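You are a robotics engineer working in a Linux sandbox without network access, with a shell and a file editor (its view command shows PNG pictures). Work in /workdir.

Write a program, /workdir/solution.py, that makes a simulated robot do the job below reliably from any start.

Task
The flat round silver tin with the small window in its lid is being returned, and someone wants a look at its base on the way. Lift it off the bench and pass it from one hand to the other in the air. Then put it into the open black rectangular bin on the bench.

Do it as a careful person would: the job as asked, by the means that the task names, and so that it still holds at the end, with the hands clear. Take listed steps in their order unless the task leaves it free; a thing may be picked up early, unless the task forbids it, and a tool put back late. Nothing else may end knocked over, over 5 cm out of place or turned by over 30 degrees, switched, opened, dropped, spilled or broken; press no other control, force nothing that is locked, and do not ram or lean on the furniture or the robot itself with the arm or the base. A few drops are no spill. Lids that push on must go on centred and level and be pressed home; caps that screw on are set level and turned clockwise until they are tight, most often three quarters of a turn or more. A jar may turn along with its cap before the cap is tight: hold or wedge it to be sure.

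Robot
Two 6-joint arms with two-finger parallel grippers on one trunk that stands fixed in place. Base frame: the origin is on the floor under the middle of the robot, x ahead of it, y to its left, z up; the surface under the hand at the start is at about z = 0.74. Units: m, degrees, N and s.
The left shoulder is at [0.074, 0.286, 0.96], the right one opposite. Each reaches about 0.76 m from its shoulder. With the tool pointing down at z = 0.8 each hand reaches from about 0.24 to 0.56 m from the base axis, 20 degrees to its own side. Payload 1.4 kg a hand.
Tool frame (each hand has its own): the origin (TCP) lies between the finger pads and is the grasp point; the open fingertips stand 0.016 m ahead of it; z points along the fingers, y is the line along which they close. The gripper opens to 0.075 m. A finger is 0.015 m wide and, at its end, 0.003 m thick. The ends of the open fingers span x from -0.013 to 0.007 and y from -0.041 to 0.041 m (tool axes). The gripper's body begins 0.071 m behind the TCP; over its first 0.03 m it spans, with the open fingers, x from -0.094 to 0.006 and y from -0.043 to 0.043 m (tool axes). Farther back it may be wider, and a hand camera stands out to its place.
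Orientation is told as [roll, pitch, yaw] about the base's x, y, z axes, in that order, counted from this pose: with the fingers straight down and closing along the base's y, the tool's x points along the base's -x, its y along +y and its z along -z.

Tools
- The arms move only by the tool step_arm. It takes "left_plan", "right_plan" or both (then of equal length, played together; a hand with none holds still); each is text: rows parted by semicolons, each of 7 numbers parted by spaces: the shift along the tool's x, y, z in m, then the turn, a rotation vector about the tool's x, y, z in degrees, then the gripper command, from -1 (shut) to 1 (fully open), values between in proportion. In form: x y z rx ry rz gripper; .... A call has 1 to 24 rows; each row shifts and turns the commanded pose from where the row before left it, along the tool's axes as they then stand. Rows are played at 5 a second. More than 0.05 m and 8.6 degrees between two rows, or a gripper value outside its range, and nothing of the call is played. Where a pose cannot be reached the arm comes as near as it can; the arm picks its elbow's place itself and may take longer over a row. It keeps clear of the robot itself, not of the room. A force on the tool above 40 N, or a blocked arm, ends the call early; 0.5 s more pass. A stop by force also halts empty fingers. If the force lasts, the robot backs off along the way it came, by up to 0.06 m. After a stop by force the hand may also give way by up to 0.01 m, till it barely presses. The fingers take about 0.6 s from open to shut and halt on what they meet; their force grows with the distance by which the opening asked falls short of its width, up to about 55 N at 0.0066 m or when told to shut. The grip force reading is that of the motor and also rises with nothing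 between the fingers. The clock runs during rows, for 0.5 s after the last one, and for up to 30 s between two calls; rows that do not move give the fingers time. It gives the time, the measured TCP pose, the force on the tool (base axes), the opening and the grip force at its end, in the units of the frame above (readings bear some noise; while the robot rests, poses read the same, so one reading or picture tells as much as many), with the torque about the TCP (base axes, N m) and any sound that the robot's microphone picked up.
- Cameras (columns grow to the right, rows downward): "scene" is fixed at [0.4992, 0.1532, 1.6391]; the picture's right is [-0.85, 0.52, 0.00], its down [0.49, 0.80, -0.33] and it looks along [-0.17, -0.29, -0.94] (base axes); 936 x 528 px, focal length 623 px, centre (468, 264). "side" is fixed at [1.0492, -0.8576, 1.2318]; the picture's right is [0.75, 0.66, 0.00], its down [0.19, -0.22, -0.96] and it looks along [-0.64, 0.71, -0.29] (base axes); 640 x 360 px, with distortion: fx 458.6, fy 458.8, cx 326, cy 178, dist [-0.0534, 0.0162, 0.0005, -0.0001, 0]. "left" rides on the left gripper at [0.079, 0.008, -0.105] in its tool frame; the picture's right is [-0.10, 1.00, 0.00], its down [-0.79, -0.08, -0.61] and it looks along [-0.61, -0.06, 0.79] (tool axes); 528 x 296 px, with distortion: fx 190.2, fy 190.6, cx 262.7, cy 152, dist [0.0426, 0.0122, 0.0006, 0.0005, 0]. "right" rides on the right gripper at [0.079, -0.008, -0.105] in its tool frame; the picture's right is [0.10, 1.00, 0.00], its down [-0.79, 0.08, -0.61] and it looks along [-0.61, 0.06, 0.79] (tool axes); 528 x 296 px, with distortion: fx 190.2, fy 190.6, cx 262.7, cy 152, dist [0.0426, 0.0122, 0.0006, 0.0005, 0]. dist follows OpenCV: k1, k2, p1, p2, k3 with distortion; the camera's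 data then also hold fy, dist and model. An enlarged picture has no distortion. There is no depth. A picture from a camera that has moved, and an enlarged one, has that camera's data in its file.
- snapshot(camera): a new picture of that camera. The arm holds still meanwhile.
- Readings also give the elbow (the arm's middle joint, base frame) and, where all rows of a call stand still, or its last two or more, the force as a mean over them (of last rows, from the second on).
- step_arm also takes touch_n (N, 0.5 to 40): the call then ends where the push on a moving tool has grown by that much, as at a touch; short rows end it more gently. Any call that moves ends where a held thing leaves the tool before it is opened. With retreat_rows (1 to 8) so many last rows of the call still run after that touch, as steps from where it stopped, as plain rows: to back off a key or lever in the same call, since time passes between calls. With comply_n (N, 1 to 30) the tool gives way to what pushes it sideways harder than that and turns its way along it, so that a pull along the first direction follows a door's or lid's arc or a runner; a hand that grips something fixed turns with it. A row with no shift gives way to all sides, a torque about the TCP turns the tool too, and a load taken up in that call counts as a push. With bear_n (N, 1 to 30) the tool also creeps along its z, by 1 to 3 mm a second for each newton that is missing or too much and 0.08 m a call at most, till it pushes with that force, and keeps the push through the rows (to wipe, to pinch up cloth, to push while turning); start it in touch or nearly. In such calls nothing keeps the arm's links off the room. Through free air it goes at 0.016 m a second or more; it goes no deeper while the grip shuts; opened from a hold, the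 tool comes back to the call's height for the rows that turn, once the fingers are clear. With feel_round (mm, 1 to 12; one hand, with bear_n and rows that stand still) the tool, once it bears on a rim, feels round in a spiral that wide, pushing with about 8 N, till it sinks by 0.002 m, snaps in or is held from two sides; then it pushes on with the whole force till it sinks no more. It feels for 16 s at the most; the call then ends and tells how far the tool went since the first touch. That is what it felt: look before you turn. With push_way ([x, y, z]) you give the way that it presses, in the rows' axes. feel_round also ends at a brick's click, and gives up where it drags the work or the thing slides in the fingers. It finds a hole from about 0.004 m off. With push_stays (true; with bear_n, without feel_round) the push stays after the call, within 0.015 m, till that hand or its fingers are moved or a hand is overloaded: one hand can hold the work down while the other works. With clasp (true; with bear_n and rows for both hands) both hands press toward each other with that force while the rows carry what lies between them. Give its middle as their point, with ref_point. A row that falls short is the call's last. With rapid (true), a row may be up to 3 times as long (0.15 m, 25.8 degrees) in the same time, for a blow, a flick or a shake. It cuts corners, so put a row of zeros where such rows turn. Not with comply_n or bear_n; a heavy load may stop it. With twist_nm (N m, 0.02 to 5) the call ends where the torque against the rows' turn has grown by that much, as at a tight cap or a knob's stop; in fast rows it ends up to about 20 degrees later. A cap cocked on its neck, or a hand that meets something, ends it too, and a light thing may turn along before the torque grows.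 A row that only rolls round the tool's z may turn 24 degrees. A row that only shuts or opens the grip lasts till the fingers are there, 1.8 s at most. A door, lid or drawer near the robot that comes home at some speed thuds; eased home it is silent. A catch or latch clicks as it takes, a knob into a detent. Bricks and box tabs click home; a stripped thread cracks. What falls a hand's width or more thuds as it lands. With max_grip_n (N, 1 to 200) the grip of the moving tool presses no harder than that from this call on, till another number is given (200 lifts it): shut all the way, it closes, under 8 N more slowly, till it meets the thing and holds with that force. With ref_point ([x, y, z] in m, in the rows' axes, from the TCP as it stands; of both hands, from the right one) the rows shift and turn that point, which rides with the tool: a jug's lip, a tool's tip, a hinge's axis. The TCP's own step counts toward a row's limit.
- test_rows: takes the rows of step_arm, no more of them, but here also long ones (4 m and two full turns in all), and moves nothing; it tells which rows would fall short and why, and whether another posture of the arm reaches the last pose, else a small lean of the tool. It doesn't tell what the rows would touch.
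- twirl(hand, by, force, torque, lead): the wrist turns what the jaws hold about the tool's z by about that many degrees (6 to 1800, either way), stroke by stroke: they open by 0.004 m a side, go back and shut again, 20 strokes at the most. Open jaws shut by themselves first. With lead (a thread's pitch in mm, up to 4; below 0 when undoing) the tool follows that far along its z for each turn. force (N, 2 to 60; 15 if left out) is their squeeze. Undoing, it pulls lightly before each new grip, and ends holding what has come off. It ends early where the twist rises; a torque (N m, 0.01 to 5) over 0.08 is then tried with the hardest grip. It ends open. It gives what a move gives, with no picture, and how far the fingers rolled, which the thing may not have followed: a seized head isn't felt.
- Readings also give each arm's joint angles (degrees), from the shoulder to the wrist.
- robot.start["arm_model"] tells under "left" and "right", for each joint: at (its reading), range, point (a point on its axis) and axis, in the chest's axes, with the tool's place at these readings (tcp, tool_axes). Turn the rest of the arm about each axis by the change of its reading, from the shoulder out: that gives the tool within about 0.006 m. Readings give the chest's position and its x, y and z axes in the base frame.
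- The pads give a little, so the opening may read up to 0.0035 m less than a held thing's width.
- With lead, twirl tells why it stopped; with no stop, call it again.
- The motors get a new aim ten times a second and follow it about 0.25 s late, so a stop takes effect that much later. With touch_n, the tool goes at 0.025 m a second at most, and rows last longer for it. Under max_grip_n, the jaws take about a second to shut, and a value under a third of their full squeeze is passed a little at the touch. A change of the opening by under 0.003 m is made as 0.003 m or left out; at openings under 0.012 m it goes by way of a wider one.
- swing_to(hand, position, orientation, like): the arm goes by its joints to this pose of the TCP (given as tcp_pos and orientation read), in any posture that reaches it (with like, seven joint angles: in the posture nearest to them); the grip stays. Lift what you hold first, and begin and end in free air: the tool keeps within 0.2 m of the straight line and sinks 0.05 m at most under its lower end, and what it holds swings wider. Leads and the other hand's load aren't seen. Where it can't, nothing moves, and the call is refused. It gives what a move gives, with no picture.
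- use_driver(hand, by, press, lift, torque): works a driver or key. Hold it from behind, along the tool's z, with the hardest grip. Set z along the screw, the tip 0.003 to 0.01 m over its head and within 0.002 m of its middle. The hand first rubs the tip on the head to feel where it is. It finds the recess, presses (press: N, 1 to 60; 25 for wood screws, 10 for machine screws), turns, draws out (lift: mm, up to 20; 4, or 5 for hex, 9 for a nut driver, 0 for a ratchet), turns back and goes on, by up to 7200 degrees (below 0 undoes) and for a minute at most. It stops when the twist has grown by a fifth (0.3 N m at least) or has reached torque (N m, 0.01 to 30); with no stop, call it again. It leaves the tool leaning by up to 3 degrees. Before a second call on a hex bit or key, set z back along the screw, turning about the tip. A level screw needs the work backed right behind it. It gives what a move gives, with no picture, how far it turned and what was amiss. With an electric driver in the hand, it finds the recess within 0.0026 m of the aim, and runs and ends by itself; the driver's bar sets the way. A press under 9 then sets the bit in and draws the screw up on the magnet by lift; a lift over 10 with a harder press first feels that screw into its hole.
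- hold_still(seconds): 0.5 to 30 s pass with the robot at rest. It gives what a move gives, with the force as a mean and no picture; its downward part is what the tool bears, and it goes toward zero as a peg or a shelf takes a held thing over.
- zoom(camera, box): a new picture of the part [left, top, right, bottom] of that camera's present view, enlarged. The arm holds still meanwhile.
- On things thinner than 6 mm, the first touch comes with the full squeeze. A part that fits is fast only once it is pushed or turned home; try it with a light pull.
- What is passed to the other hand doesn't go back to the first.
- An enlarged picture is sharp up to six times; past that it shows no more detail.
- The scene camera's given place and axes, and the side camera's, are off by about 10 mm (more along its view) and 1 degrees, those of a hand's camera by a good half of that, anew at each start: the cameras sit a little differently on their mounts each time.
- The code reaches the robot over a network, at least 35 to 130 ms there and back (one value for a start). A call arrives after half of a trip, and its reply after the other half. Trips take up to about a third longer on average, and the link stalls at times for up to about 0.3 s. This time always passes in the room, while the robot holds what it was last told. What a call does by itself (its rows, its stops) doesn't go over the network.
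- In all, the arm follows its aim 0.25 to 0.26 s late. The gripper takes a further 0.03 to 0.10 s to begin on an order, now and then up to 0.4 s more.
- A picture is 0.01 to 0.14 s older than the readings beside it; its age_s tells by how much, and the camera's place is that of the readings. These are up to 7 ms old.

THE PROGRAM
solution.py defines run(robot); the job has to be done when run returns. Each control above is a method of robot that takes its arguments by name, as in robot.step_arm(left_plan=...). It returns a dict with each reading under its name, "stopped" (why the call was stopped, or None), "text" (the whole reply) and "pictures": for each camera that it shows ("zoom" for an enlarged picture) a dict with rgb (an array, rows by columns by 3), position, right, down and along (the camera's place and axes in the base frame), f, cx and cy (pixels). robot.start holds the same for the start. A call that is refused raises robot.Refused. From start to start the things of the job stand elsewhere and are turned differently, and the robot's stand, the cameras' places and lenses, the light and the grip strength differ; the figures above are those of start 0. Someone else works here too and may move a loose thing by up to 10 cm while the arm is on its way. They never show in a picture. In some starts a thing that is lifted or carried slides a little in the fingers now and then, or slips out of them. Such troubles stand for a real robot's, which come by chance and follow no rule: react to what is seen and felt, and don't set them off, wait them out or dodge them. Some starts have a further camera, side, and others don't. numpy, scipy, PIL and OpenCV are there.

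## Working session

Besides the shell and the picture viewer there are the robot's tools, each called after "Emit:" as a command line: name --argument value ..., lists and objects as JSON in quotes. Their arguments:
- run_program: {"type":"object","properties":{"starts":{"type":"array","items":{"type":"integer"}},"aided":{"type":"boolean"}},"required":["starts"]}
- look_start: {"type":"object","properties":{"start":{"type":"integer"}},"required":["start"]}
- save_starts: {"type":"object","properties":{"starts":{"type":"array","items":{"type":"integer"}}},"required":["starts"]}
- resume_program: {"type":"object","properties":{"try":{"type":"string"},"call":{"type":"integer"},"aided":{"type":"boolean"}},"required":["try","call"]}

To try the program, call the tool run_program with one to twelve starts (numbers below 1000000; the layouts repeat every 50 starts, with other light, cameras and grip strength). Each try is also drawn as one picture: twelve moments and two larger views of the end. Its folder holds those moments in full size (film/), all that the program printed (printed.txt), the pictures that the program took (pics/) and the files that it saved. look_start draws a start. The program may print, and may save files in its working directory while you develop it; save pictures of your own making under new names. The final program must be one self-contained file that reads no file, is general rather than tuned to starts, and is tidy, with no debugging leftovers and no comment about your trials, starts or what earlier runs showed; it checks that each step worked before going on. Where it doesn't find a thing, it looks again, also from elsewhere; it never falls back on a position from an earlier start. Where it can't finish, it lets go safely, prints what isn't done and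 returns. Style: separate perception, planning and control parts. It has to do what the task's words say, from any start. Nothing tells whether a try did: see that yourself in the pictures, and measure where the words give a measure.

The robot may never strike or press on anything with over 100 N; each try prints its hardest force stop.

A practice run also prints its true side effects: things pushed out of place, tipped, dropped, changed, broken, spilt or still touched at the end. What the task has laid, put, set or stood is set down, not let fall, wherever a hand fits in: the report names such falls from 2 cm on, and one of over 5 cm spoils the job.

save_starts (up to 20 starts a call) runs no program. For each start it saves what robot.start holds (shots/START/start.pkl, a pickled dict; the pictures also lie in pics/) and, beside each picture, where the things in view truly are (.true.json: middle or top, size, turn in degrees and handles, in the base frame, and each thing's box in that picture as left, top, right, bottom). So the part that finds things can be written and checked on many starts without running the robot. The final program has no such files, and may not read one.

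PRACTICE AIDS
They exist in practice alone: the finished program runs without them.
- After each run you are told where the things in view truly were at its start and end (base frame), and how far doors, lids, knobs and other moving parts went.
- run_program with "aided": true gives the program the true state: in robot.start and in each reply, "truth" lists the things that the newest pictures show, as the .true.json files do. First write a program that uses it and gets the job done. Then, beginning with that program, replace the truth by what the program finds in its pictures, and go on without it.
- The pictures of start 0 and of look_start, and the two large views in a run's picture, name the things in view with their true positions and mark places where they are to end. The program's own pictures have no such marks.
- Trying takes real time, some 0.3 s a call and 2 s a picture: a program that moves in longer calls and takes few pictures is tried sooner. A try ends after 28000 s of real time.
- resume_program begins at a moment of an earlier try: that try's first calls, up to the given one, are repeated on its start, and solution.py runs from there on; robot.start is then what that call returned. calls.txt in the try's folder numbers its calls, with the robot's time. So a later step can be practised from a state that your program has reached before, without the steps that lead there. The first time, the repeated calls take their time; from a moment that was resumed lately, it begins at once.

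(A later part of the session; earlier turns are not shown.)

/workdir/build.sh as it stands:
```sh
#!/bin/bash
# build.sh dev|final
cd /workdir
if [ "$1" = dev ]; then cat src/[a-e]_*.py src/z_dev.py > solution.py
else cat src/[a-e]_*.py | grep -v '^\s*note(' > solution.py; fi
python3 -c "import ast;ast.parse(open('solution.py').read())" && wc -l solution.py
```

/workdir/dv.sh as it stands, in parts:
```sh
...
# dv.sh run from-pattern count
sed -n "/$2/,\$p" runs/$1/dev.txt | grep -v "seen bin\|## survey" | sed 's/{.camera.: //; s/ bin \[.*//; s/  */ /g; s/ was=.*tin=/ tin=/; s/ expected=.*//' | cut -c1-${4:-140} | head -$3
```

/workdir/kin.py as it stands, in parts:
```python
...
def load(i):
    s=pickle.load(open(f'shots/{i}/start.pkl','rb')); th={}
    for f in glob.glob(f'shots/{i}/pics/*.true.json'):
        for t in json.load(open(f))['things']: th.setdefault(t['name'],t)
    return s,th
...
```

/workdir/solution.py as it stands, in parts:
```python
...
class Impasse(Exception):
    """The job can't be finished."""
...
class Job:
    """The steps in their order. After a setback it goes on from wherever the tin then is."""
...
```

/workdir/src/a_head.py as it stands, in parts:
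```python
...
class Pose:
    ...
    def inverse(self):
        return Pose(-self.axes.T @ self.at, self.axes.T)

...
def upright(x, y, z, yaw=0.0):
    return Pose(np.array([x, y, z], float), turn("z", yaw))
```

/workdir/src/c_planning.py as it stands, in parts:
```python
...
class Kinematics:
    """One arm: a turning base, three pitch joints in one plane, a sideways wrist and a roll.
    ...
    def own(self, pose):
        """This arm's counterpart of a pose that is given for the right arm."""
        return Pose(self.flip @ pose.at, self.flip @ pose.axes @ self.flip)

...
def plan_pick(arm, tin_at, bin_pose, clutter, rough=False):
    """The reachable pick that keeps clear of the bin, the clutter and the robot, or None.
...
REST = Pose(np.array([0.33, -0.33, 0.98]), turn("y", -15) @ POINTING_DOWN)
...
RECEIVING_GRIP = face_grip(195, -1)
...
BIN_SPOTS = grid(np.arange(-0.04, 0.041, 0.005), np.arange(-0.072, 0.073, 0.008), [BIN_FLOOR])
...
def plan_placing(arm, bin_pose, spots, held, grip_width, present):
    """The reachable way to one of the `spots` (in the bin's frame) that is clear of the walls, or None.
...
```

```bash
cd /workdir && sed -n '/## placing/,$p' runs/016_start25/dev.txt | grep -v "## survey\|## held" | sed 's/{.camera.: //; s/  */ /g; s/ w [0-9./]* / /; s/ held=.*//; s/hand=(.*) skew/skew/' | cut -c1-170 | head -60
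```

```text
## placing room=0.0105 tool=([479.1 149.3 789.4] z[ 4.6 40.3 -40.5] yaw 174)
 51 t 67.0 step r rows 4 at [473.1 83.8 944.7] F [-3.6, -3.1, -1.9] q [31 51 54 45 56 48] 
 52 snapshot 'right'} tin [0.483, 0.097, 0.919] yaw -14.0 tilt 46 bin [0.545, 0.188, 0.775] yaw -174.0 tilt 0
## follow bin skew [2.2 2.2 2.2] bin=([537.6 196.6 741.7] z[ 0. -0. 57.3] yaw 9)
## placing room=-0.0012 tool=([524.6 224. 789.9] z[ 32.5 33.8 -32.9] yaw 136)
 53 t 71.4 step r rows 6 at [467.7 167.1 922.4] F [1.3, -0.3, -1.6] q [45 40 86 -1 91 87] 
 54 t 72.4 step r rows 2 at [485.3 181.4 908.8] F [-8.8, -8.9, 0.1] q [45 46 80 -2 91 87] 
 55 t 73.2 step r rows 1 at [486.9 184.4 895.4] F [-2.8, -2.6, 0.1] q [45 48 80 -3 91 87] 
 56 snapshot 'right'} tin [0.511, 0.191, 0.868] yaw -52.0 tilt 37 bin [0.545, 0.188, 0.775] yaw -174.0 tilt 0
## follow bin skew [2. 2.1 2.1] seen=([536.5 201.1 751.8] z[-0. -0. 57.3] yaw 7) bin=([537.6 196.6 741.7] z[ 0. -0. 57.3] yaw 9)
 57 t 75.0 step r rows 1 at [496.1 195.3 873.3] F [-7.7, -8.1, 0.9] q [45 54 75 -4 91 87] 
 58 snapshot 'right'} tin [0.521, 0.201, 0.846] yaw -52.0 tilt 37 bin [0.545, 0.188, 0.775] yaw -174.0 tilt 0
## follow bin skew [1.8 2.4 2.5] seen=([536.6 203.1 752.1] z[-0. -0. 57.3] yaw 6) bin=([537.1 198.6 746.2] z[ 0. -0. 57.3] yaw 8)
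 59 t 76.9 step r rows 1 at [497.6 201.4 881.7] F [-5.1, -5.2, -0.3] q [45 54 73 -3 91 87] 
 60 t 77.7 step r rows 1 at [496.8 201.3 879.7] F [0.7, 0.4, 0.5] q [46 54 74 -4 91 87] 
 61 t 78.5 step r rows 1 at [493.1 197.8 870.8] F [2.0, 2.2, 0.6] q [46 54 76 -5 91 87] 
 62 t 79.9 step r rows 4 at [514.9 219.6 827.5] F [-10.8, -9.5, 1.9] q [46 66 63 -5 91 87] 
 63 t 81.9 step r rows 7 at [530.5 235.1 817.5] F [-7.2, -6.8, 5.5] q [46 73 54 -5 91 87] 
 64 t 83.5 step r rows 5 at [532.3 236. 817.9] F [0.2, -2.2, 7.0] q [46 73 54 -6 92 88] 
## SETBACK why=the right hand can't get to where it is needed
 65 t 84.9 step r rows 4 at [524.4 227.9 851. ] F [-1.0, -2.0, -2.9] q [46 68 48 11 93 88] 
## placing room=-0.0015 tool=([526. 162.7 789.7] z[ 32.4 34. -32.9] yaw 136)
 66 t 87.4 step r rows 5 at [472.3 108.6 948.6] F [5.0, 4.4, -1.5] q [40 30 99 -6 87 84] 
 67 snapshot 'right'} tin [0.497, 0.12, 0.92] yaw -52.0 tilt 35 bin [0.541, 0.188, 0.775] yaw -173.0 tilt 0
## follow bin skew [3.1 1.3 0.7] bin=([535.6 191.8 748.5] z[-0. -0. 57.3] yaw 9)
## placing room=-0.0009 tool=([531. 211.1 798.9] z[ 32.6 33.7 -32.9] yaw 136)
 68 t 90.1 step r rows 2 at [472.7 151.7 961.1] F [-3.5, -4.1, -1.2] q [43 35 91 -5 88 87] 
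 69 t 91.3 step r rows 3 at [490.7 168.6 902.7] F [-1.8, -1.4, 1.9] q [ 43 45 86 -10 88 87] 
 70 snapshot 'right'} tin [0.518, 0.178, 0.875] yaw -52.0 tilt 34 bin [0.541, 0.188, 0.775] yaw -173.0 tilt 0
## follow bin skew [2.1 2.1 2. ] seen=([532.4 199.9 752.4] z[-0. -0. 57.3] yaw 9) bin=([535.6 191.8 748.5] z[-0. -0. 57.3] yaw 9)
 71 t 93.3 step r rows 2 at [502.3 185.1 880.7] F [-5.8, -5.1, 0.8] q [ 44 52 79 -10 89 88] 
 72 snapshot 'right'} tin [0.53, 0.194, 0.853] yaw -52.0 tilt 34 bin [0.541, 0.188, 0.775] yaw -173.0 tilt 0
## follow bin skew [1.9 2.1 2.1] seen=([532.1 200.6 752. ] z[-0. -0. 57.3] yaw 8) bin=([534.1 195.4 750.3] z[-0. -0. 57.3] yaw 9)
 73 t 94.8 step r rows 1 at [500.9 187.7 882.2] F [-3.9, -4.2, -0.6] q [ 44 52 79 -10 89 88] 
 74 t 96.4 step r rows 5 at [520.3 207.8 829.4] F [-8.7, -8.5, 3.2] q [ 44 64 68 -11 89 88] 
 75 t 98.2 step r rows 6 at [535.2 225.5 821.6] F [-4.5, -5.8, 5.1] q [ 44 71 59 -12 90 88] 
 76 t 99.7 step r rows 5 at [535.7 225. 819.8] F [0.8, -1.1, 5.3] q [ 44 71 58 -10 90 88] 
## SETBACK why=the right hand can't get to where it is needed
 77 t101.1 step r rows 4 at [528. 219.3 859.7] F [-1.1, -2.2, -2.1] q [45 66 51 10 91 88] 
## placing room=-0.0005 tool=([534.4 229.8 795.9] z[ 35.3 26.1 -36.8] yaw 126)
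 78 t103.0 step r rows 3 at [476.8 188.6 958.4] F [7.4, 6.8, -1.4] q [ 49 42 72 13 102 94] 
 79 snapshot 'right'} tin [0.507, 0.194, 0.924] yaw -60.0 tilt 40 bin [0.544, 0.192, 0.775] yaw -173.0 tilt 0
## follow bin skew [3.3 0.9 0.4] bin=([534.4 198.5 749.9] z[-0. -0. 57.3] yaw 9)
## placing room=-0.0003 tool=([521.2 231.6 806.9] z[ 30.3 31.8 -36.8] yaw 136)
 80 t105.5 step r rows 2 at [469.8 178.4 955.6] F [6.1, 6.0, 0.1] q [46 41 76 11 91 90] 
 81 t106.5 step r rows 2 at [484. 192.3 926.1] F [-6.0, -5.0, -1.7] q [46 47 72 7 91 90] 
 82 t107.3 step r rows 1 at [486.7 195.6 916.1] F [-0.9, -1.8, -0.5] q [46 49 72 6 91 90] 
 83 snapshot 'right'} tin [0.512, 0.206, 0.883] yaw -52.0 tilt 40 bin [0.544, 0.192, 0.775] yaw -173.0 tilt 0
## follow bin skew [3.9 0.8 0.3] seen=([538.7 194.4 749.6] z[-0. -0. 57.3] yaw 9) bin=([534.4 198.5 749.9] z[-0. -0. 57.3] yaw 9)
 84 t109.2 step r rows 2 at [497.9 203.3 889. ] F [-9.2, -7.9, -0.5] q [45 54 68 5 91 90] 
 85 snapshot 'right'} tin [0.523, 0.214, 0.856] yaw -52.0 tilt 40 bin [0.544, 0.192, 0.775] yaw -173.0 tilt 0
## follow bin skew [3.8 0.9 0.4] seen=([539.4 195.4 750. ] z[-0. -0. 57.3] yaw 9) bin=([536.4 196.6 749.8] z[-0. -0. 57.3] yaw 9)
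 86 t111.9 step r rows 5 at [516.5 222.4 835.6] F [-7.2, -7.1, 0.7] q [45 66 57 3 91 90] 
 87 t113.7 step r rows 6 at [526.9 231.4 812.2] F [-4.0, -2.6, 2.1] q [45 73 50 2 91 90] 
 88 t114.8 step r rows 2 at [528.6 233.8 813.7] F [5.8, 6.9, 1.2] q [45 73 50 0 90 90] 
## down gap=[4.3 4.7 6.9] overreach=[ -6.9 -6.9 -20.2]
 89 t115.6 step r rows 1 at [529. 233.7 811.3] F [-9.0, -8.0, 1.6] q [45 74 48 3 90 90] 
 90 t116.6 step r rows 1 at [534. 238.6 825.4] F [-0.8, -0.2, 1.2] q [45 74 46 4 90 90] 
 91 t118.4 step r rows 6 at [506.7 210.7 828.3] F [6.0, 6.7, -2.2] q [45 64 63 2 90 88] 
 92 t120.2 step r rows 6 at [476.2 180.2 966. ] F [3.9, 4.3, -0.9] q [45 41 75 10 89 88] 
```

```bash
cd /workdir && cat > t46.py <<'E'
from lib import *
np.set_printoptions(precision=0)
lo,hi=int(sys.argv[1]),int(sys.argv[2])
out=[]
for i in range(lo,hi):
    s,th=load(i); c=np.array(th['desiccant tin']['centre']); tb=th['returns bin']; b=upright(*tb['centre'][:2],.74,tb['yaw'])
    arms={k:Kinematics(s,k) for k in ('right','left')}
    order=sorted(arms,key=lambda k:np.linalg.norm(c-arms[k].base)-np.linalg.norm(b.at-arms[k].base))
    first=[k for k in order if plan_pick(arms[k],c,b,[])]
    g=first[0] if first else None; t='left' if g=='right' else 'right'
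    held=arms[g].own(RECEIVING_GRIP).inverse()
    p=plan_placing(arms[t],b,BIN_SPOTS,held,0.025,arms[t].own(REST))
    out.append('%d:%s%s/%s'%(i,g[0],'' if g==order[0] else '!',None if p is None else int(p.room*1e3)))
print(' '.join(out))
E
python3 t46.py 0 25 & python3 t46.py 25 50; wait
```

```text
25:r/12 26:r/6 27:r/8 28:r/9 29:r/8 30:r/8 31:r/8 32:r/13 33:r/10 34:r/18 35:r/11 36:r/5 37:r/15 38:r/13 39:r/11 40:r/14 41:r/12 42:r/12 43:r/5 44:r/12 45:r/8 46:r/13 47:r/12 48:r/8 49:r/16
0:r/11 1:r/10 2:r/12 3:r/11 4:r/8 5:r/11 6:r/10 7:r/8 8:r/8 9:r/7 10:r/12 11:r/18 12:r/14 13:r/10 14:r/8 15:r/8 16:r/8 17:r/11 18:r/8 19:r/12 20:r/10 21:r/12 22:r/14 23:r/14 24:r/11
```

```bash
cd /workdir && ./build.sh dev
```

```text
1458 solution.py
```

Emit:
run_program --starts '[100,101,103,107,113,122,126,132,136,139,143,147]' --aided true

```text
start 100: the program ran to its end; ended at 116 s after 94 calls; force stops 0; side effects: none; picture: runs/017_start100/film.png
truly, at the start (base frame, m): desiccant tin middle [0.361, -0.252, 0.752], turned -98.0 degrees; returns bin middle [0.542, 0.061, 0.775], turned -11.0 degrees; lithium cell middle [0.518, -0.37, 0.749], turned -83.0 degrees; lithium cell middle [0.562, -0.37, 0.749], turned -88.0 degrees; keystone jack middle [0.516, -0.47, 0.755], turned -98.0 degrees; lithium cell middle [0.606, -0.37, 0.749], turned -93.0 degrees; keystone jack middle [0.517, -0.501, 0.755], turned -107.0 degrees; keystone jack middle [0.568, -0.472, 0.755], turned -108.0 degrees; white test lead middle [0.501, 0.324, 0.743]; lithium cell middle [0.65, -0.37, 0.749], turned -98.0 degrees; keystone jack middle [0.521, -0.537, 0.755], turned -114.0 degrees; keystone jack middle [0.566, -0.505, 0.755], turned -97.0 degrees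; jacks bin middle [0.565, -0.51, 0.762], turned -90.0 degrees
truly, at the end (base frame, m): desiccant tin middle [0.531, -0.001, 0.756], turned 46.0 degrees; returns bin middle [0.542, 0.061, 0.775], turned -11.0 degrees; white test lead middle [0.501, 0.324, 0.743]; lithium cell middle [0.518, -0.37, 0.749], turned -83.0 degrees; keystone jack middle [0.516, -0.47, 0.755], turned -98.0 degrees; lithium cell middle [0.562, -0.37, 0.749], turned -88.0 degrees; green test lead middle [0.571, 0.324, 0.743]; keystone jack middle [0.517, -0.501, 0.755], turned -107.0 degrees; keystone jack middle [0.568, -0.472, 0.755], turned -108.0 degrees; lithium cell middle [0.606, -0.37, 0.749], turned -93.0 degrees; keystone jack middle [0.521, -0.537, 0.755], turned -114.0 degrees; green lead first plug middle [0.592, 0.448, 0.746], turned 0.0 degrees; keystone jack middle [0.566, -0.505, 0.755], turned -97.0 degrees; jacks bin middle [0.565, -0.51, 0.762], turned -90.0 degrees; keystone jack middle [0.57, -0.541, 0.755], turned -65.0 degrees; lithium cell middle [0.65, -0.37, 0.749], turned -98.0 degrees
truly, parts that move: insert press power switch turns from -24 (shut) to 24 (open) degrees: -24 at the start, -24 to -24 on the way, -24 at the end; insert press handle slides from 0 (shut) to 62 (open) mm: -0 at the start, -0 to -0 on the way, -0 at the end; cable tester power switch turns from -24 (shut) to 24 (open) degrees: -24 at the start, -24 to -24 on the way, -24 at the end
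Setback: the tin slipped out of the right hand.
Setback: the tin slipped out of the right hand.
Done: the tin was passed from hand to hand and lies in the bin.

start 101: the program ran to its end; ended at 84 s after 68 calls; force stops 0; side effects: none; picture: runs/017_start101/film.png
truly, at the start (base frame, m): desiccant tin middle [0.488, -0.237, 0.752], turned 61.0 degrees; returns bin middle [0.435, 0.135, 0.775], turned 115.0 degrees; keystone jack middle [0.567, -0.451, 0.755], turned -107.0 degrees; keystone jack middle [0.571, -0.487, 0.755], turned -114.0 degrees; keystone jack middle [0.566, -0.42, 0.755], turned -98.0 degrees; lithium cell middle [0.568, -0.32, 0.749], turned -83.0 degrees; white test lead middle [0.551, 0.374, 0.743]; keystone jack middle [0.616, -0.455, 0.755], turned -97.0 degrees; jacks bin middle [0.615, -0.46, 0.762], turned -90.0 degrees; keystone jack middle [0.62, -0.491, 0.755], turned -65.0 degrees
truly, at the end (base frame, m): desiccant tin middle [0.405, 0.085, 0.756], turned 132.0 degrees; returns bin middle [0.435, 0.135, 0.775], turned 115.0 degrees; white test lead middle [0.551, 0.374, 0.743]; lithium cell middle [0.568, -0.32, 0.749], turned -83.0 degrees; keystone jack middle [0.566, -0.42, 0.755], turned -98.0 degrees; keystone jack middle [0.567, -0.451, 0.755], turned -107.0 degrees; keystone jack middle [0.571, -0.487, 0.755], turned -114.0 degrees; lithium cell middle [0.612, -0.32, 0.749], turned -88.0 degrees; green test lead middle [0.621, 0.374, 0.743]; keystone jack middle [0.618, -0.422, 0.755], turned -108.0 degrees; keystone jack middle [0.616, -0.455, 0.755], turned -97.0 degrees; jacks bin middle [0.615, -0.46, 0.762], turned -90.0 degrees; keystone jack middle [0.62, -0.491, 0.755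], turned -65.0 degrees; lithium cell middle [0.656, -0.32, 0.749], turned -93.0 degrees; green lead first plug middle [0.642, 0.498, 0.746], turned 0.0 degrees; lithium cell middle [0.7, -0.32, 0.749], turned -98.0 degrees
truly, parts that move: insert press power switch turns from -24 (shut) to 24 (open) degrees: -24 at the start, -24 to -24 on the way, -24 at the end; cell tester test button slides from 0 (shut) to 3 (open) mm: -0 at the start, -0 to -0 on the way, -0 at the end; insert press handle slides from 0 (shut) to 62 (open) mm: -0 at the start, -0 to -0 on the way, -0 at the end
Setback: the tin has moved.
Done: the tin was passed from hand to hand and lies in the bin.

start 103: the program ran to its end; ended at 74 s after 56 calls; force stops 0; side effects: none; picture: runs/017_start103/film.png
truly, at the start (base frame, m): desiccant tin middle [0.678, -0.264, 0.752], turned -30.0 degrees; returns bin middle [0.571, -0.037, 0.775], turned 13.0 degrees; lithium cell middle [0.568, -0.37, 0.749], turned -83.0 degrees; lithium cell middle [0.612, -0.37, 0.749], turned -88.0 degrees; keystone jack middle [0.566, -0.47, 0.755], turned -98.0 degrees; keystone jack middle [0.567, -0.501, 0.755], turned -107.0 degrees; lithium cell middle [0.656, -0.37, 0.749], turned -93.0 degrees
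truly, at the end (base frame, m): desiccant tin middle [0.584, -0.096, 0.756], turned 86.0 degrees; returns bin middle [0.571, -0.037, 0.775], turned 13.0 degrees; white test lead middle [0.551, 0.324, 0.743]; lithium cell middle [0.568, -0.37, 0.749], turned -83.0 degrees; white lead second plug middle [0.532, 0.473, 0.746], turned 0.0 degrees; white lead first plug middle [0.572, 0.448, 0.746], turned 0.0 degrees; keystone jack middle [0.566, -0.47, 0.755], turned -98.0 degrees; lithium cell middle [0.612, -0.37, 0.749], turned -88.0 degrees; keystone jack middle [0.567, -0.501, 0.755], turned -107.0 degrees; green test lead middle [0.621, 0.324, 0.743]; green lead second plug middle [0.602, 0.473, 0.746], turned 0.0 degrees; keystone jack middle [0.571, -0.537, 0.755], turned -114.0 degrees; keystone jack middle [0.618, -0.472, 0.755], turned -108.0 degrees; lithium cell middle [0.656, -0.37, 0.749], turned -93.0 degrees; green lead first plug middle [0.642, 0.448, 0.746], turned 0.0 degrees; keystone jack middle [0.616, -0.505, 0.755], turned -97.0 degrees
truly, parts that move: cell tester test button slides from 0 (shut) to 3 (open) mm: -0 at the start, -0 to -0 on the way, -0 at the end; insert press power switch turns from -24 (shut) to 24 (open) degrees: -24 at the start, -24 to -24 on the way, -24 at the end; insert press handle slides from 0 (shut) to 62 (open) mm: -0 at the start, -0 to -0 on the way, -0 at the end
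Done: the tin was passed from hand to hand and lies in the bin.

start 107: the program ran to its end; ended at 80 s after 62 calls; force stops 0; side effects: none; picture: runs/017_start107/film.png
truly, at the start (base frame, m): desiccant tin middle [0.551, -0.213, 0.752], turned 6.0 degrees; returns bin middle [0.479, 0.161, 0.775], turned -96.0 degrees; keystone jack middle [0.567, -0.451, 0.755], turned -107.0 degrees; keystone jack middle [0.571, -0.487, 0.755], turned -114.0 degrees; keystone jack middle [0.566, -0.42, 0.755], turned -98.0 degrees; lithium cell middle [0.568, -0.32, 0.749], turned -83.0 degrees; keystone jack middle [0.616, -0.455, 0.755], turned -97.0 degrees; jacks bin middle [0.615, -0.46, 0.762], turned -90.0 degrees; keystone jack middle [0.62, -0.491, 0.755], turned -65.0 degrees; keystone jack middle [0.618, -0.422, 0.755], turned -108.0 degrees
truly, at the end (base frame, m): desiccant tin middle [0.535, 0.126, 0.756], turned 166.0 degrees; returns bin middle [0.479, 0.161, 0.775], turned -96.0 degrees; white test lead middle [0.551, 0.374, 0.743]; lithium cell middle [0.568, -0.32, 0.749], turned -83.0 degrees; keystone jack middle [0.566, -0.42, 0.755], turned -98.0 degrees; keystone jack middle [0.567, -0.451, 0.755], turned -107.0 degrees; white lead second plug middle [0.532, 0.523, 0.746], turned 0.0 degrees; keystone jack middle [0.571, -0.487, 0.755], turned -114.0 degrees; lithium cell middle [0.612, -0.32, 0.749], turned -88.0 degrees; white lead first plug middle [0.572, 0.498, 0.746], turned 0.0 degrees; green test lead middle [0.621, 0.374, 0.743]; keystone jack middle [0.618, -0.422, 0.755], turned -108.0 degrees; keystone jack middle [0.616, -0.455, 0.755], turned -97.0 degrees; jacks bin middle [0.615, -0.46,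 0.762], turned -90.0 degrees; keystone jack middle [0.62, -0.491, 0.755], turned -65.0 degrees; lithium cell middle [0.656, -0.32, 0.749], turned -93.0 degrees
truly, parts that move: cell tester test button slides from 0 (shut) to 3 (open) mm: -0 at the start, -0 to -0 on the way, -0 at the end; insert press power switch turns from -24 (shut) to 24 (open) degrees: -24 at the start, -24 to -24 on the way, -24 at the end; insert press handle slides from 0 (shut) to 62 (open) mm: -0 at the start, -0 to -0 on the way, -0 at the end
Done: the tin was passed from hand to hand and lies in the bin.

start 113: the program ran to its end; ended at 92 s after 72 calls; force stops 0; side effects: none; picture: runs/017_start113/film.png
truly, at the start (base frame, m): desiccant tin middle [0.593, -0.063, 0.752], turned 125.0 degrees; returns bin middle [0.536, 0.09, 0.775], turned -103.0 degrees; white test lead middle [0.551, 0.324, 0.743]
truly, at the end (base frame, m): desiccant tin middle [0.581, 0.059, 0.756], turned -90.0 degrees; returns bin middle [0.536, 0.09, 0.775], turned -103.0 degrees; white test lead middle [0.551, 0.324, 0.743]; lithium cell middle [0.568, -0.37, 0.749], turned -83.0 degrees; keystone jack middle [0.566, -0.47, 0.755], turned -98.0 degrees; white lead first plug middle [0.572, 0.448, 0.746], turned 0.0 degrees; lithium cell middle [0.612, -0.37, 0.749], turned -88.0 degrees; keystone jack middle [0.567, -0.501, 0.755], turned -107.0 degrees; green test lead middle [0.621, 0.324, 0.743]; green lead second plug middle [0.602, 0.473, 0.746], turned 0.0 degrees; keystone jack middle [0.571, -0.537, 0.755], turned -114.0 degrees; keystone jack middle [0.618, -0.472, 0.755], turned -108.0 degrees; lithium cell middle [0.656, -0.37, 0.749], turned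 -93.0 degrees; keystone jack middle [0.616, -0.504, 0.755], turned -97.0 degrees; jacks bin middle [0.615, -0.51, 0.762], turned -90.0 degrees; green lead first plug middle [0.642, 0.448, 0.746], turned 0.0 degrees
truly, parts that move: insert press power switch turns from -24 (shut) to 24 (open) degrees: -24 at the start, -24 to -24 on the way, -24 at the end; insert press handle slides from 0 (shut) to 62 (open) mm: -0 at the start, -0 to -0 on the way, -0 at the end; cell tester test button slides from 0 (shut) to 3 (open) mm: -0 at the start, -0 to -0 on the way, -0 at the end
Setback: the tin has moved.
Done: the tin was passed from hand to hand and lies in the bin.

start 122: the program ran to its end; ended at 83 s after 62 calls; force stops 0; side effects: none; picture: runs/017_start122/film.png
truly, at the start (base frame, m): desiccant tin middle [0.527, -0.092, 0.752], turned 141.0 degrees; returns bin middle [0.522, 0.104, 0.775], turned -156.0 degrees; lithium cell middle [0.518, -0.32, 0.749], turned -83.0 degrees; white test lead middle [0.501, 0.374, 0.743]; lithium cell middle [0.562, -0.32, 0.749], turned -88.0 degrees; keystone jack middle [0.516, -0.42, 0.755], turned -98.0 degrees; lithium cell middle [0.606, -0.32, 0.749], turned -93.0 degrees; green test lead middle [0.571, 0.374, 0.743]; insert press power switch middle [0.684, 0.022, 0.795], turned to -24.0 degrees (shut -24.0, open 24.0)
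truly, at the end (base frame, m): desiccant tin middle [0.535, 0.072, 0.756], turned -142.0 degrees; returns bin middle [0.522, 0.104, 0.775], turned -156.0 degrees; lithium cell middle [0.518, -0.32, 0.749], turned -83.0 degrees; white test lead middle [0.501, 0.374, 0.743]; keystone jack middle [0.516, -0.42, 0.755], turned -98.0 degrees; keystone jack middle [0.517, -0.451, 0.755], turned -107.0 degrees; lithium cell middle [0.562, -0.32, 0.749], turned -88.0 degrees; keystone jack middle [0.521, -0.487, 0.755], turned -114.0 degrees; keystone jack middle [0.568, -0.422, 0.755], turned -108.0 degrees; white lead second plug middle [0.482, 0.523, 0.746], turned 0.0 degrees; green test lead middle [0.571, 0.374, 0.743]; white lead first plug middle [0.522, 0.498, 0.746], turned 0.0 degrees; keystone jack middle [0.566, -0.455, 0.755], turned -97.0 degrees; jacks bin middle [0.565, -0.46, 0.762], turned -90.0 degrees; lithium cell middle [0.606, -0.32, 0.749], turned -93.0 degrees; keystone jack middle [0.57, -0.491, 0.755], turned -65.0 degrees
truly, parts that move: insert press power switch turns from -24 (shut) to 24 (open) degrees: -24 at the start, -24 to -24 on the way, -24 at the end; cell tester test button slides from 0 (shut) to 3 (open) mm: -0 at the start, -0 to -0 on the way, -0 at the end; insert press handle slides from 0 (shut) to 62 (open) mm: -0 at the start, -0 to -0 on the way, -0 at the end; cable tester test button slides from 0 (shut) to 3 (open) mm: -0 at the start, -0 to -0 on the way, -0 at the end
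Done: the tin was passed from hand to hand and lies in the bin.

start 126: the program ran to its end; ended at 78 s after 61 calls; force stops 0; side effects: none; picture: runs/017_start126/film.png
truly, at the start (base frame, m): desiccant tin middle [0.548, -0.1, 0.752], turned 10.0 degrees; returns bin middle [0.542, 0.115, 0.775], turned -89.0 degrees; keystone jack middle [0.621, -0.438, 0.755], turned -114.0 degrees; keystone jack middle [0.617, -0.401, 0.755], turned -107.0 degrees
truly, at the end (base frame, m): desiccant tin middle [0.491, 0.092, 0.756], turned 80.0 degrees; returns bin middle [0.542, 0.115, 0.775], turned -89.0 degrees; white test lead middle [0.601, 0.424, 0.743]; keystone jack middle [0.617, -0.401, 0.755], turned -107.0 degrees; lithium cell middle [0.618, -0.27, 0.749], turned -83.0 degrees; keystone jack middle [0.621, -0.438, 0.755], turned -114.0 degrees; keystone jack middle [0.668, -0.372, 0.755], turned -108.0 degrees; lithium cell middle [0.662, -0.27, 0.749], turned -88.0 degrees; keystone jack middle [0.666, -0.405, 0.755], turned -97.0 degrees; jacks bin middle [0.665, -0.41, 0.762], turned -90.0 degrees; white lead second plug middle [0.582, 0.573, 0.746], turned 0.0 degrees; keystone jack middle [0.67, -0.441, 0.755], turned -65.0 degrees; green test lead middle [0.671, 0.424, 0.743]; white lead first plug middle [0.622, 0.548, 0.746], turned 0.0 degrees; lithium cell middle [0.706, -0.27, 0.749], turned -93.0 degrees
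truly, parts that move: insert press power switch turns from -24 (shut) to 24 (open) degrees: -24 at the start, -24 to -24 on the way, -24 at the end; cell tester test button slides from 0 (shut) to 3 (open) mm: -0 at the start, -0 to -0 on the way, -0 at the end; insert press handle slides from 0 (shut) to 62 (open) mm: -0 at the start, -0 to -0 on the way, -0 at the end
Done: the tin was passed from hand to hand and lies in the bin.

start 132: the program ran to its end; ended at 78 s after 62 calls; force stops 0; side effects: none; picture: runs/017_start132/film.png
truly, at the start (base frame, m): desiccant tin middle [0.365, -0.194, 0.752], turned -31.0 degrees; returns bin middle [0.439, 0.091, 0.775], turned 169.0 degrees; lithium cell middle [0.518, -0.32, 0.749], turned -83.0 degrees; lithium cell middle [0.562, -0.32, 0.749], turned -88.0 degrees; keystone jack middle [0.516, -0.42, 0.755], turned -98.0 degrees; lithium cell middle [0.606, -0.32, 0.749], turned -93.0 degrees; keystone jack middle [0.517, -0.451, 0.755], turned -107.0 degrees; keystone jack middle [0.568, -0.422, 0.755], turned -108.0 degrees
truly, at the end (base frame, m): desiccant tin middle [0.435, 0.029, 0.756], turned 33.0 degrees; returns bin middle [0.439, 0.091, 0.775], turned 169.0 degrees; lithium cell middle [0.518, -0.32, 0.749], turned -83.0 degrees; white test lead middle [0.501, 0.374, 0.743]; keystone jack middle [0.516, -0.42, 0.755], turned -98.0 degrees; keystone jack middle [0.517, -0.451, 0.755], turned -107.0 degrees; lithium cell middle [0.562, -0.32, 0.749], turned -88.0 degrees; keystone jack middle [0.521, -0.487, 0.755], turned -114.0 degrees; keystone jack middle [0.568, -0.422, 0.755], turned -108.0 degrees; white lead second plug middle [0.482, 0.523, 0.746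], turned 0.0 degrees; green test lead middle [0.571, 0.374, 0.743]; white lead first plug middle [0.522, 0.498, 0.746], turned 0.0 degrees; keystone jack middle [0.566, -0.455, 0.755], turned -97.0 degrees; jacks bin middle [0.565, -0.46, 0.762], turned -90.0 degrees; lithium cell middle [0.606, -0.32, 0.749], turned -93.0 degrees; keystone jack middle [0.57, -0.491, 0.755], turned -65.0 degrees
truly, parts that move: insert press power switch turns from -24 (shut) to 24 (open) degrees: -24 at the start, -24 to -24 on the way, -24 at the end; cell tester test button slides from 0 (shut) to 3 (open) mm: -0 at the start, -0 to -0 on the way, -0 at the end; insert press handle slides from 0 (shut) to 62 (open) mm: -0 at the start, -0 to -0 on the way, -0 at the end
Done: the tin was passed from hand to hand and lies in the bin.

start 136: the program ran to its end; ended at 99 s after 73 calls; force stops 0; side effects: none; picture: runs/017_start136/film.png
truly, at the start (base frame, m): desiccant tin middle [0.59, -0.141, 0.752], turned -161.0 degrees; returns bin middle [0.64, 0.039, 0.775], turned 4.0 degrees; white test lead middle [0.601, 0.324, 0.743]
truly, at the end (base frame, m): desiccant tin middle [0.678, -0.007, 0.756], turned -22.0 degrees; returns bin middle [0.641, 0.038, 0.775], turned 4.0 degrees; white test lead middle [0.601, 0.324, 0.743]; lithium cell middle [0.618, -0.37, 0.749], turned -83.0 degrees; white lead second plug middle [0.582, 0.473, 0.746], turned 0.0 degrees; keystone jack middle [0.616, -0.47, 0.755], turned -98.0 degrees; keystone jack middle [0.617, -0.501, 0.755], turned -107.0 degrees; lithium cell middle [0.662, -0.37, 0.749], turned -88.0 degrees; green test lead middle [0.671, 0.324, 0.743]; keystone jack middle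 [0.621, -0.538, 0.755], turned -114.0 degrees; keystone jack middle [0.668, -0.472, 0.755], turned -108.0 degrees; keystone jack middle [0.666, -0.505, 0.755], turned -97.0 degrees; jacks bin middle [0.665, -0.51, 0.762], turned -90.0 degrees; lithium cell middle [0.706, -0.37, 0.749], turned -93.0 degrees; green lead first plug middle [0.692, 0.448, 0.746], turned 0.0 degrees
truly, parts that move: insert press power switch turns from -24 (shut) to 24 (open) degrees: -24 at the start, -24 to -24 on the way, -24 at the end; cell tester test button slides from 0 (shut) to 3 (open) mm: -0 at the start, -0 to -0 on the way, -0 at the end; insert press handle slides from 0 (shut) to 62 (open) mm: -0 at the start, -0 to -0 on the way, -0 at the end; label printer print button slides from 0 (shut) to 3 (open) mm: -0 at the start, -0 to -0 on the way, -0 at the end
Setback: the tin has moved.
Done: the tin was passed from hand to hand and lies in the bin.

start 139: the program ran to its end; ended at 79 s after 61 calls; force stops 0; side effects: none; picture: runs/017_start139/film.png
truly, at the start (base frame, m): desiccant tin middle [0.709, -0.017, 0.752], turned -92.0 degrees; returns bin middle [0.586, 0.139, 0.775], turned 176.0 degrees; keystone jack middle [0.617, -0.401, 0.755], turned -107.0 degrees; keystone jack middle [0.621, -0.437, 0.755], turned -114.0 degrees; keystone jack middle [0.616, -0.37, 0.755], turned -98.0 degrees
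truly, at the end (base frame, m): desiccant tin middle [0.563, 0.098, 0.756], turned -32.0 degrees; returns bin middle [0.586, 0.139, 0.775], turned 176.0 degrees; keystone jack middle [0.616, -0.37, 0.755], turned -98.0 degrees; keystone jack middle [0.617, -0.401, 0.755], turned -107.0 degrees; lithium cell middle [0.618, -0.27, 0.749], turned -83.0 degrees; white test lead middle [0.601, 0.424, 0.743]; keystone jack middle [0.621, -0.437, 0.755], turned -114.0 degrees; lithium cell middle [0.662, -0.27, 0.749], turned -88.0 degrees; keystone jack middle [0.668, -0.372, 0.755], turned -108.0 degrees; keystone jack middle [0.666, -0.404, 0.755], turned -97.0 degrees; jacks bin middle [0.665, -0.41, 0.762], turned -90.0 degrees; keystone jack middle [0.67, -0.441, 0.755], turned -65.0 degrees; white lead second plug middle [0.582, 0.573, 0.746], turned 0.0 degrees; green test lead middle [0.671, 0.424, 0.743]; white lead first plug middle [0.622, 0.548, 0.746], turned 0.0 degrees; lithium cell middle [0.706, -0.27, 0.749], turned -93.0 degrees
truly, parts that move: insert press power switch turns from -24 (shut) to 24 (open) degrees: -24 at the start, -24 to -24 on the way, -24 at the end; insert press handle slides from 0 (shut) to 62 (open) mm: -0 at the start, -0 to -0 on the way, -0 at the end
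Done: the tin was passed from hand to hand and lies in the bin.

start 143: the program ran to its end; ended at 123 s after 94 calls; force stops 0; side effects: none; picture: runs/017_start143/film.png
truly, at the start (base frame, m): desiccant tin middle [0.668, -0.18, 0.752], turned 150.0 degrees; returns bin middle [0.503, 0.05, 0.775], turned -106.0 degrees; lithium cell middle [0.618, -0.32, 0.749], turned -83.0 degrees
truly, at the end (base frame, m): desiccant tin middle [0.558, 0.01, 0.756], turned -115.0 degrees; returns bin middle [0.506, 0.048, 0.775], turned -106.0 degrees; white test lead middle [0.601, 0.374, 0.743]; lithium cell middle [0.618, -0.32, 0.749], turned -83.0 degrees; keystone jack middle [0.616, -0.42, 0.755], turned -98.0 degrees; keystone jack middle [0.617, -0.451, 0.755], turned -107.0 degrees; keystone jack middle [0.621, -0.487, 0.755], turned -114.0 degrees; lithium cell middle [0.662, -0.32, 0.749], turned -88.0 degrees; keystone jack middle [0.668, -0.422, 0.755], turned -108.0 degrees; green test lead middle [0.671, 0.374, 0.743]; keystone jack middle [0.666, -0.454, 0.755], turned -97.0 degrees; jacks bin middle [0.665, -0.46, 0.762], turned -90.0 degrees; keystone jack middle [0.67, -0.491, 0.755], turned -65.0 degrees; lithium cell middle [0.706, -0.32, 0.749], turned -93.0 degrees
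truly, parts that move: cell tester test button slides from 0 (shut) to 3 (open) mm: -0 at the start, -0 to -0 on the way, -0 at the end; insert press power switch turns from -24 (shut) to 24 (open) degrees: -24 at the start, -24 to -24 on the way, -24 at the end; insert press handle slides from 0 (shut) to 62 (open) mm: -0 at the start, -0 to -0 on the way, -0 at the end
Setback: the tin has moved.
Setback: the tin slipped out of the right hand.
Done: the tin was passed from hand to hand and lies in the bin.

start 147: the program ran to its end; ended at 83 s after 63 calls; force stops 0; side effects: none; picture: runs/017_start147/film.png
truly, at the start (base frame, m): desiccant tin middle [0.551, -0.087, 0.752], turned -65.0 degrees; returns bin middle [0.411, 0.136, 0.775], turned -60.0 degrees; keystone jack middle [0.516, -0.42, 0.755], turned -98.0 degrees; keystone jack middle [0.517, -0.451, 0.755], turned -107.0 degrees; keystone jack middle [0.521, -0.487, 0.755], turned -114.0 degrees; lithium cell middle [0.518, -0.32, 0.749], turned -83.0 degrees; keystone jack middle [0.566, -0.454, 0.755], turned -97.0 degrees; jacks bin middle [0.565, -0.46, 0.762], turned -90.0 degrees; keystone jack middle [0.568, -0.422, 0.755], turned -108.0 degrees; keystone jack middle [0.57, -0.491, 0.755], turned -65.0 degrees; lithium cell middle [0.562, -0.32, 0.749], turned -88.0 degrees; dead cells bin middle [0.565, -0.605, 0.762], turned -90.0 degrees; lithium cell middle [0.606, -0.32, 0.749], turned -93.0 degrees
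truly, at the end (base frame, m): desiccant tin middle [0.381, 0.09, 0.756], turned -12.0 degrees; returns bin middle [0.411, 0.136, 0.775], turned -60.0 degrees; lithium cell middle [0.518, -0.32, 0.749], turned -83.0 degrees; white test lead middle [0.501, 0.374, 0.743]; keystone jack middle [0.516, -0.42, 0.755], turned -98.0 degrees; keystone jack middle [0.517, -0.451, 0.755], turned -107.0 degrees; lithium cell middle [0.562, -0.32, 0.749], turned -88.0 degrees; keystone jack middle [0.521, -0.487, 0.755], turned -114.0 degrees; keystone jack middle [0.568, -0.422, 0.755], turned -108.0 degrees; white lead second plug middle [0.482, 0.523, 0.746], turned 0.0 degrees; green test lead middle [0.571, 0.374, 0.743]; keystone jack middle [0.566, -0.454, 0.755], turned -97.0 degrees; jacks bin middle [0.565, -0.46, 0.762], turned -90.0 degrees; lithium cell middle [0.606, -0.32, 0.749], turned -93.0 degrees; keystone jack middle [0.57, -0.491, 0.755], turned -65.0 degrees; green lead first plug middle [0.592, 0.498, 0.746], turned 0.0 degrees
truly, parts that move: insert press power switch turns from -24 (shut) to 24 (open) degrees: -24 at the start, -24 to -24 on the way, -24 at the end; cell tester test button slides from 0 (shut) to 3 (open) mm: -0 at the start, -0 to -0 on the way, -0 at the end; insert press handle slides from 0 (shut) to 62 (open) mm: -0 at the start, -0 to -0 on the way, -0 at the end; cable tester test button slides from 0 (shut) to 3 (open) mm: -0 at the start, -0 to -0 on the way, -0 at the end; cable tester power switch turns from -24 (shut) to 24 (open) degrees: -24 at the start, -24 to -24 on the way, -24 at the end
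Setback: the tin has moved.
Done: the tin was passed from hand to hand and lies in the bin.
```

```bash
cd /workdir && for r in 101 113 136 143 147; do echo == $r; grep -B9 -m1 "SETBACK" runs/017_start$r/dev.txt | grep -v "## survey" | sed 's/{.camera.: //; s/  */ /g; s/ w [0-9./]* / /; s/ bin \[.*//; s/ bin=.*//; s/ q \[.*//; s/hand=(.*) skew/skew/' | cut -c1-110 | grep -v "## line up\|## size"; done; echo; grep -B5 "slipped" runs/017_start100/dev.txt runs/017_start143/dev.txt -h| sed 's/{.camera.: //; s/  */ /g; s/ bin \[.*//; s/ bin=.*//; s/ q \[.*//; s/ was=.*//' | cut -c1-120; cat runs/017_start100/printed.txt
```

```text
== 101
 2 t 3.9 step l rows 6 at [332.9 331.2 979.7] F [2.4, -1.8, 1.5]
 3 snapshot 'scene'} tin [0.488, -0.237, 0.752] yaw 61.0 tilt 0
 4 t 6.5 step r rows 4 at [ 409.6 -246.8 875.4] F [3.0, -1.2, 1.8]
 5 snapshot 'right'} tin [0.488, -0.237, 0.752] yaw 61.0 tilt 0
 6 t 8.5 step r rows 4 at [ 447.4 -245.5 787.9] F [-5.8, -0.7, 3.3]
 7 t 9.2 step r rows 1 at [ 454.2 -243.1 790.8] F [-3.5, -1.7, 1.9]
 8 snapshot 'right'} tin [0.518, -0.151, 0.752] yaw 62.0 tilt 0
## SETBACK why=the tin has moved
== 113
 3 snapshot 'scene'} tin [0.593, -0.063, 0.752] yaw 125.0 tilt 0
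 4 t 8.2 step r rows 8 at [ 509.3 -153.8 872.5] F [-5.0, -1.6, 1.4]
 5 snapshot 'right'} tin [0.593, -0.063, 0.752] yaw 125.0 tilt 0
 6 t 9.7 step r rows 2 at [ 549.9 -125.7 882. ] F [-3.2, -1.6, -1.3]
 7 t 11.0 step r rows 4 at [569.4 -88.1 798.1] F [-7.1, -1.8, 1.1]
 8 t 11.8 step r rows 1 at [574.1 -88.4 798.1] F [-5.7, -2.3, 0.7]
 9 snapshot 'right'} tin [0.642, -0.145, 0.752] yaw 125.0 tilt 0
## SETBACK why=the tin has moved
== 136
 3 snapshot 'scene'} tin [0.59, -0.141, 0.752] yaw -161.0 tilt 0
 4 t 7.8 step r rows 7 at [ 509. -208.4 868.9] F [-0.4, -0.7, -0.1]
 5 snapshot 'right'} tin [0.59, -0.141, 0.752] yaw -161.0 tilt 0
 6 t 9.2 step r rows 1 at [ 532.7 -200. 862.5] F [-5.8, -1.6, -0.1]
 7 t 10.7 step r rows 4 at [ 559.3 -164. 785. ] F [-6.2, -1.8, 1.2]
 8 t 11.5 step r rows 1 at [ 565.5 -164.8 783.2] F [-8.7, -1.6, 1.7]
 9 snapshot 'right'} tin [0.609, -0.198, 0.752] yaw -163.0 tilt 0
## SETBACK why=the tin has moved
== 143
 4 t 8.1 step r rows 9 at [ 598.5 -204.5 874.4] F [-8.8, -2.2, 0.1]
 5 snapshot 'right'} tin [0.668, -0.18, 0.752] yaw 150.0 tilt 0
 6 t 9.6 step r rows 1 at [ 588.1 -187.5 872.3] F [10.0, 1.7, -1.4]
 7 t 10.8 step r rows 3 at [ 633.7 -178.2 818.5] F [-8.6, -2.3, 0.6]
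 8 t 11.5 step r rows 1 at [ 636.8 -176.9 810.9] F [4.0, 0.5, 1.7]
 9 t 12.3 step r rows 1 at [ 626.7 -179.3 795.3] F [3.7, 0.6, 0.5]
 10 snapshot 'right'} tin [0.717, -0.238, 0.752] yaw 147.0 tilt 0
## SETBACK why=the tin has moved
== 147
 3 snapshot 'scene'} tin [0.551, -0.087, 0.752] yaw -65.0 tilt 0
 4 t 7.5 step r rows 8 at [ 481.2 -128. 873. ] F [-2.4, -2.5, 0.7]
 5 snapshot 'right'} tin [0.551, -0.087, 0.752] yaw -65.0 tilt 0
 6 t 8.8 step r rows 1 at [ 479.2 -112.5 879.5] F [6.4, 2.1, -1.2]
 7 t 10.3 step r rows 4 at [514.7 -93.2 812. ] F [-2.9, -1.7, 2.5]
 8 t 11.2 step r rows 1 at [515.3 -93. 803.4] F [1.3, -0.9, 0.4]
 9 snapshot 'right'} tin [0.646, -0.11, 0.752] yaw -67.0 tilt 0
## SETBACK why=the tin has moved

## line up hand=([ 338.6 -280.1 793. ] z[ 21. 24.2 -47.5] yaw -132) skew [-1.8 0.4 1.3] tin=[ 361.1 -252.2 753.6]
 13 t 13.9 step r rows 5 at [ 357.8 -255.4 765.3] F [-2.9, -1.6, 2.2] w 74.9/74.9
 14 t 15.1 step r rows 1 {'max_grip_n': 35} at [ 357.9 -256.4 764.7] F [-1.9, 0.6, 2.1] w 74.9/64.4
 15 t 16.1 hold r rows 1 {'seconds': 0.5} at [ 357.9 -256.4 764.7] F [-1.8, 0.9, 1.5] w 74.9/64.4
 16 t 18.9 step r rows 3 at [ 358.2 -256.8 801.7] F [-1.9, 0.2, 0.0] w 74.9/9.4
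## SETBACK why=the tin slipped out of the right hand
--
 33 t 37.7 step r rows 4 at [ 301.4 -306.1 872.7] F [0.0, 2.3, -2.8] w 74.9/64.4
 34 snapshot 'right'} tin [0.306, -0.297, 0.861] yaw -98.0 tilt 0
## held held=([-0.6 0. 12.4] z[-33.1 0.3 -46.7] yaw -179)
 35 t 38.9 step r rows 2 at [ 299.6 -307.1 902.7] F [0.6, 0.5, -4.4] w 74.9/64.4
 36 t 40.8 step r rows 24 at [ 368.3 -312.6 887.6] F [-0.4, 0.9, -0.7] w 74.9/30.6
## SETBACK why=the tin slipped out of the right hand
--
 27 t 31.4 step r rows 3 at [ 700.1 -224.7 770.7] F [1.1, 1.5, 2.4] w 74.9/74.9
 28 t 32.5 step r rows 1 {'max_grip_n': 35} at [ 700.5 -223.4 770.7] F [-4.8, -1.7, 1.0] w 74.9/64.0
 29 t 33.6 hold r rows 1 {'seconds': 0.5} at [ 700.5 -223.4 770.7] F [-4.1, -1.4, 1.7] w 74.9/64.0
 30 t 34.8 step r rows 3 at [ 686.3 -226.4 778.6] F [-4.5, -1.4, -1.8] w 74.9/64.4
 31 t 37.3 step r rows 5 at [ 653.2 -191.6 861.1] F [-2.4, -1.2, -0.6] w 74.9/0.0
## SETBACK why=the tin slipped out of the right hand
Setback: the tin slipped out of the right hand.
Setback: the tin slipped out of the right hand.
Done: the tin was passed from hand to hand and lies in the bin.
```

View /workdir/runs/017_start143/film.png

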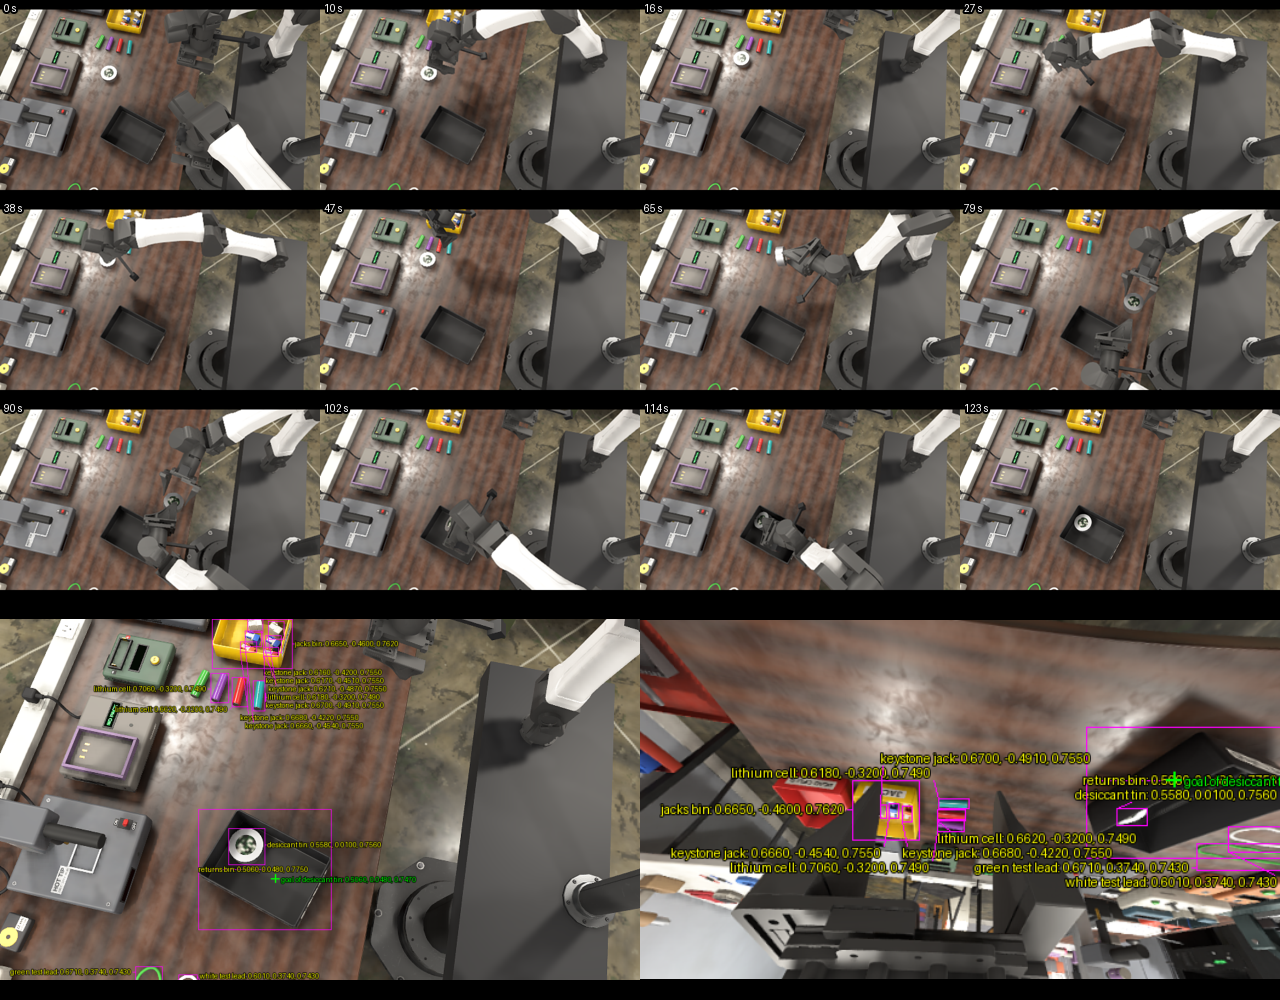

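```bash
cd /workdir && cat > fault_giveup.py <<'E'

_pass=Job.pass_over
def pass_over(self):
    if int(self.bin.at[0]*1e4)%2: raise Impasse("test before the pass")
    _pass(self)
    raise Impasse("test after the pass")
Job.pass_over=pass_over
E
./build.sh dev && cat fault_giveup.py >> solution.py
```

```text
1458 solution.py
```

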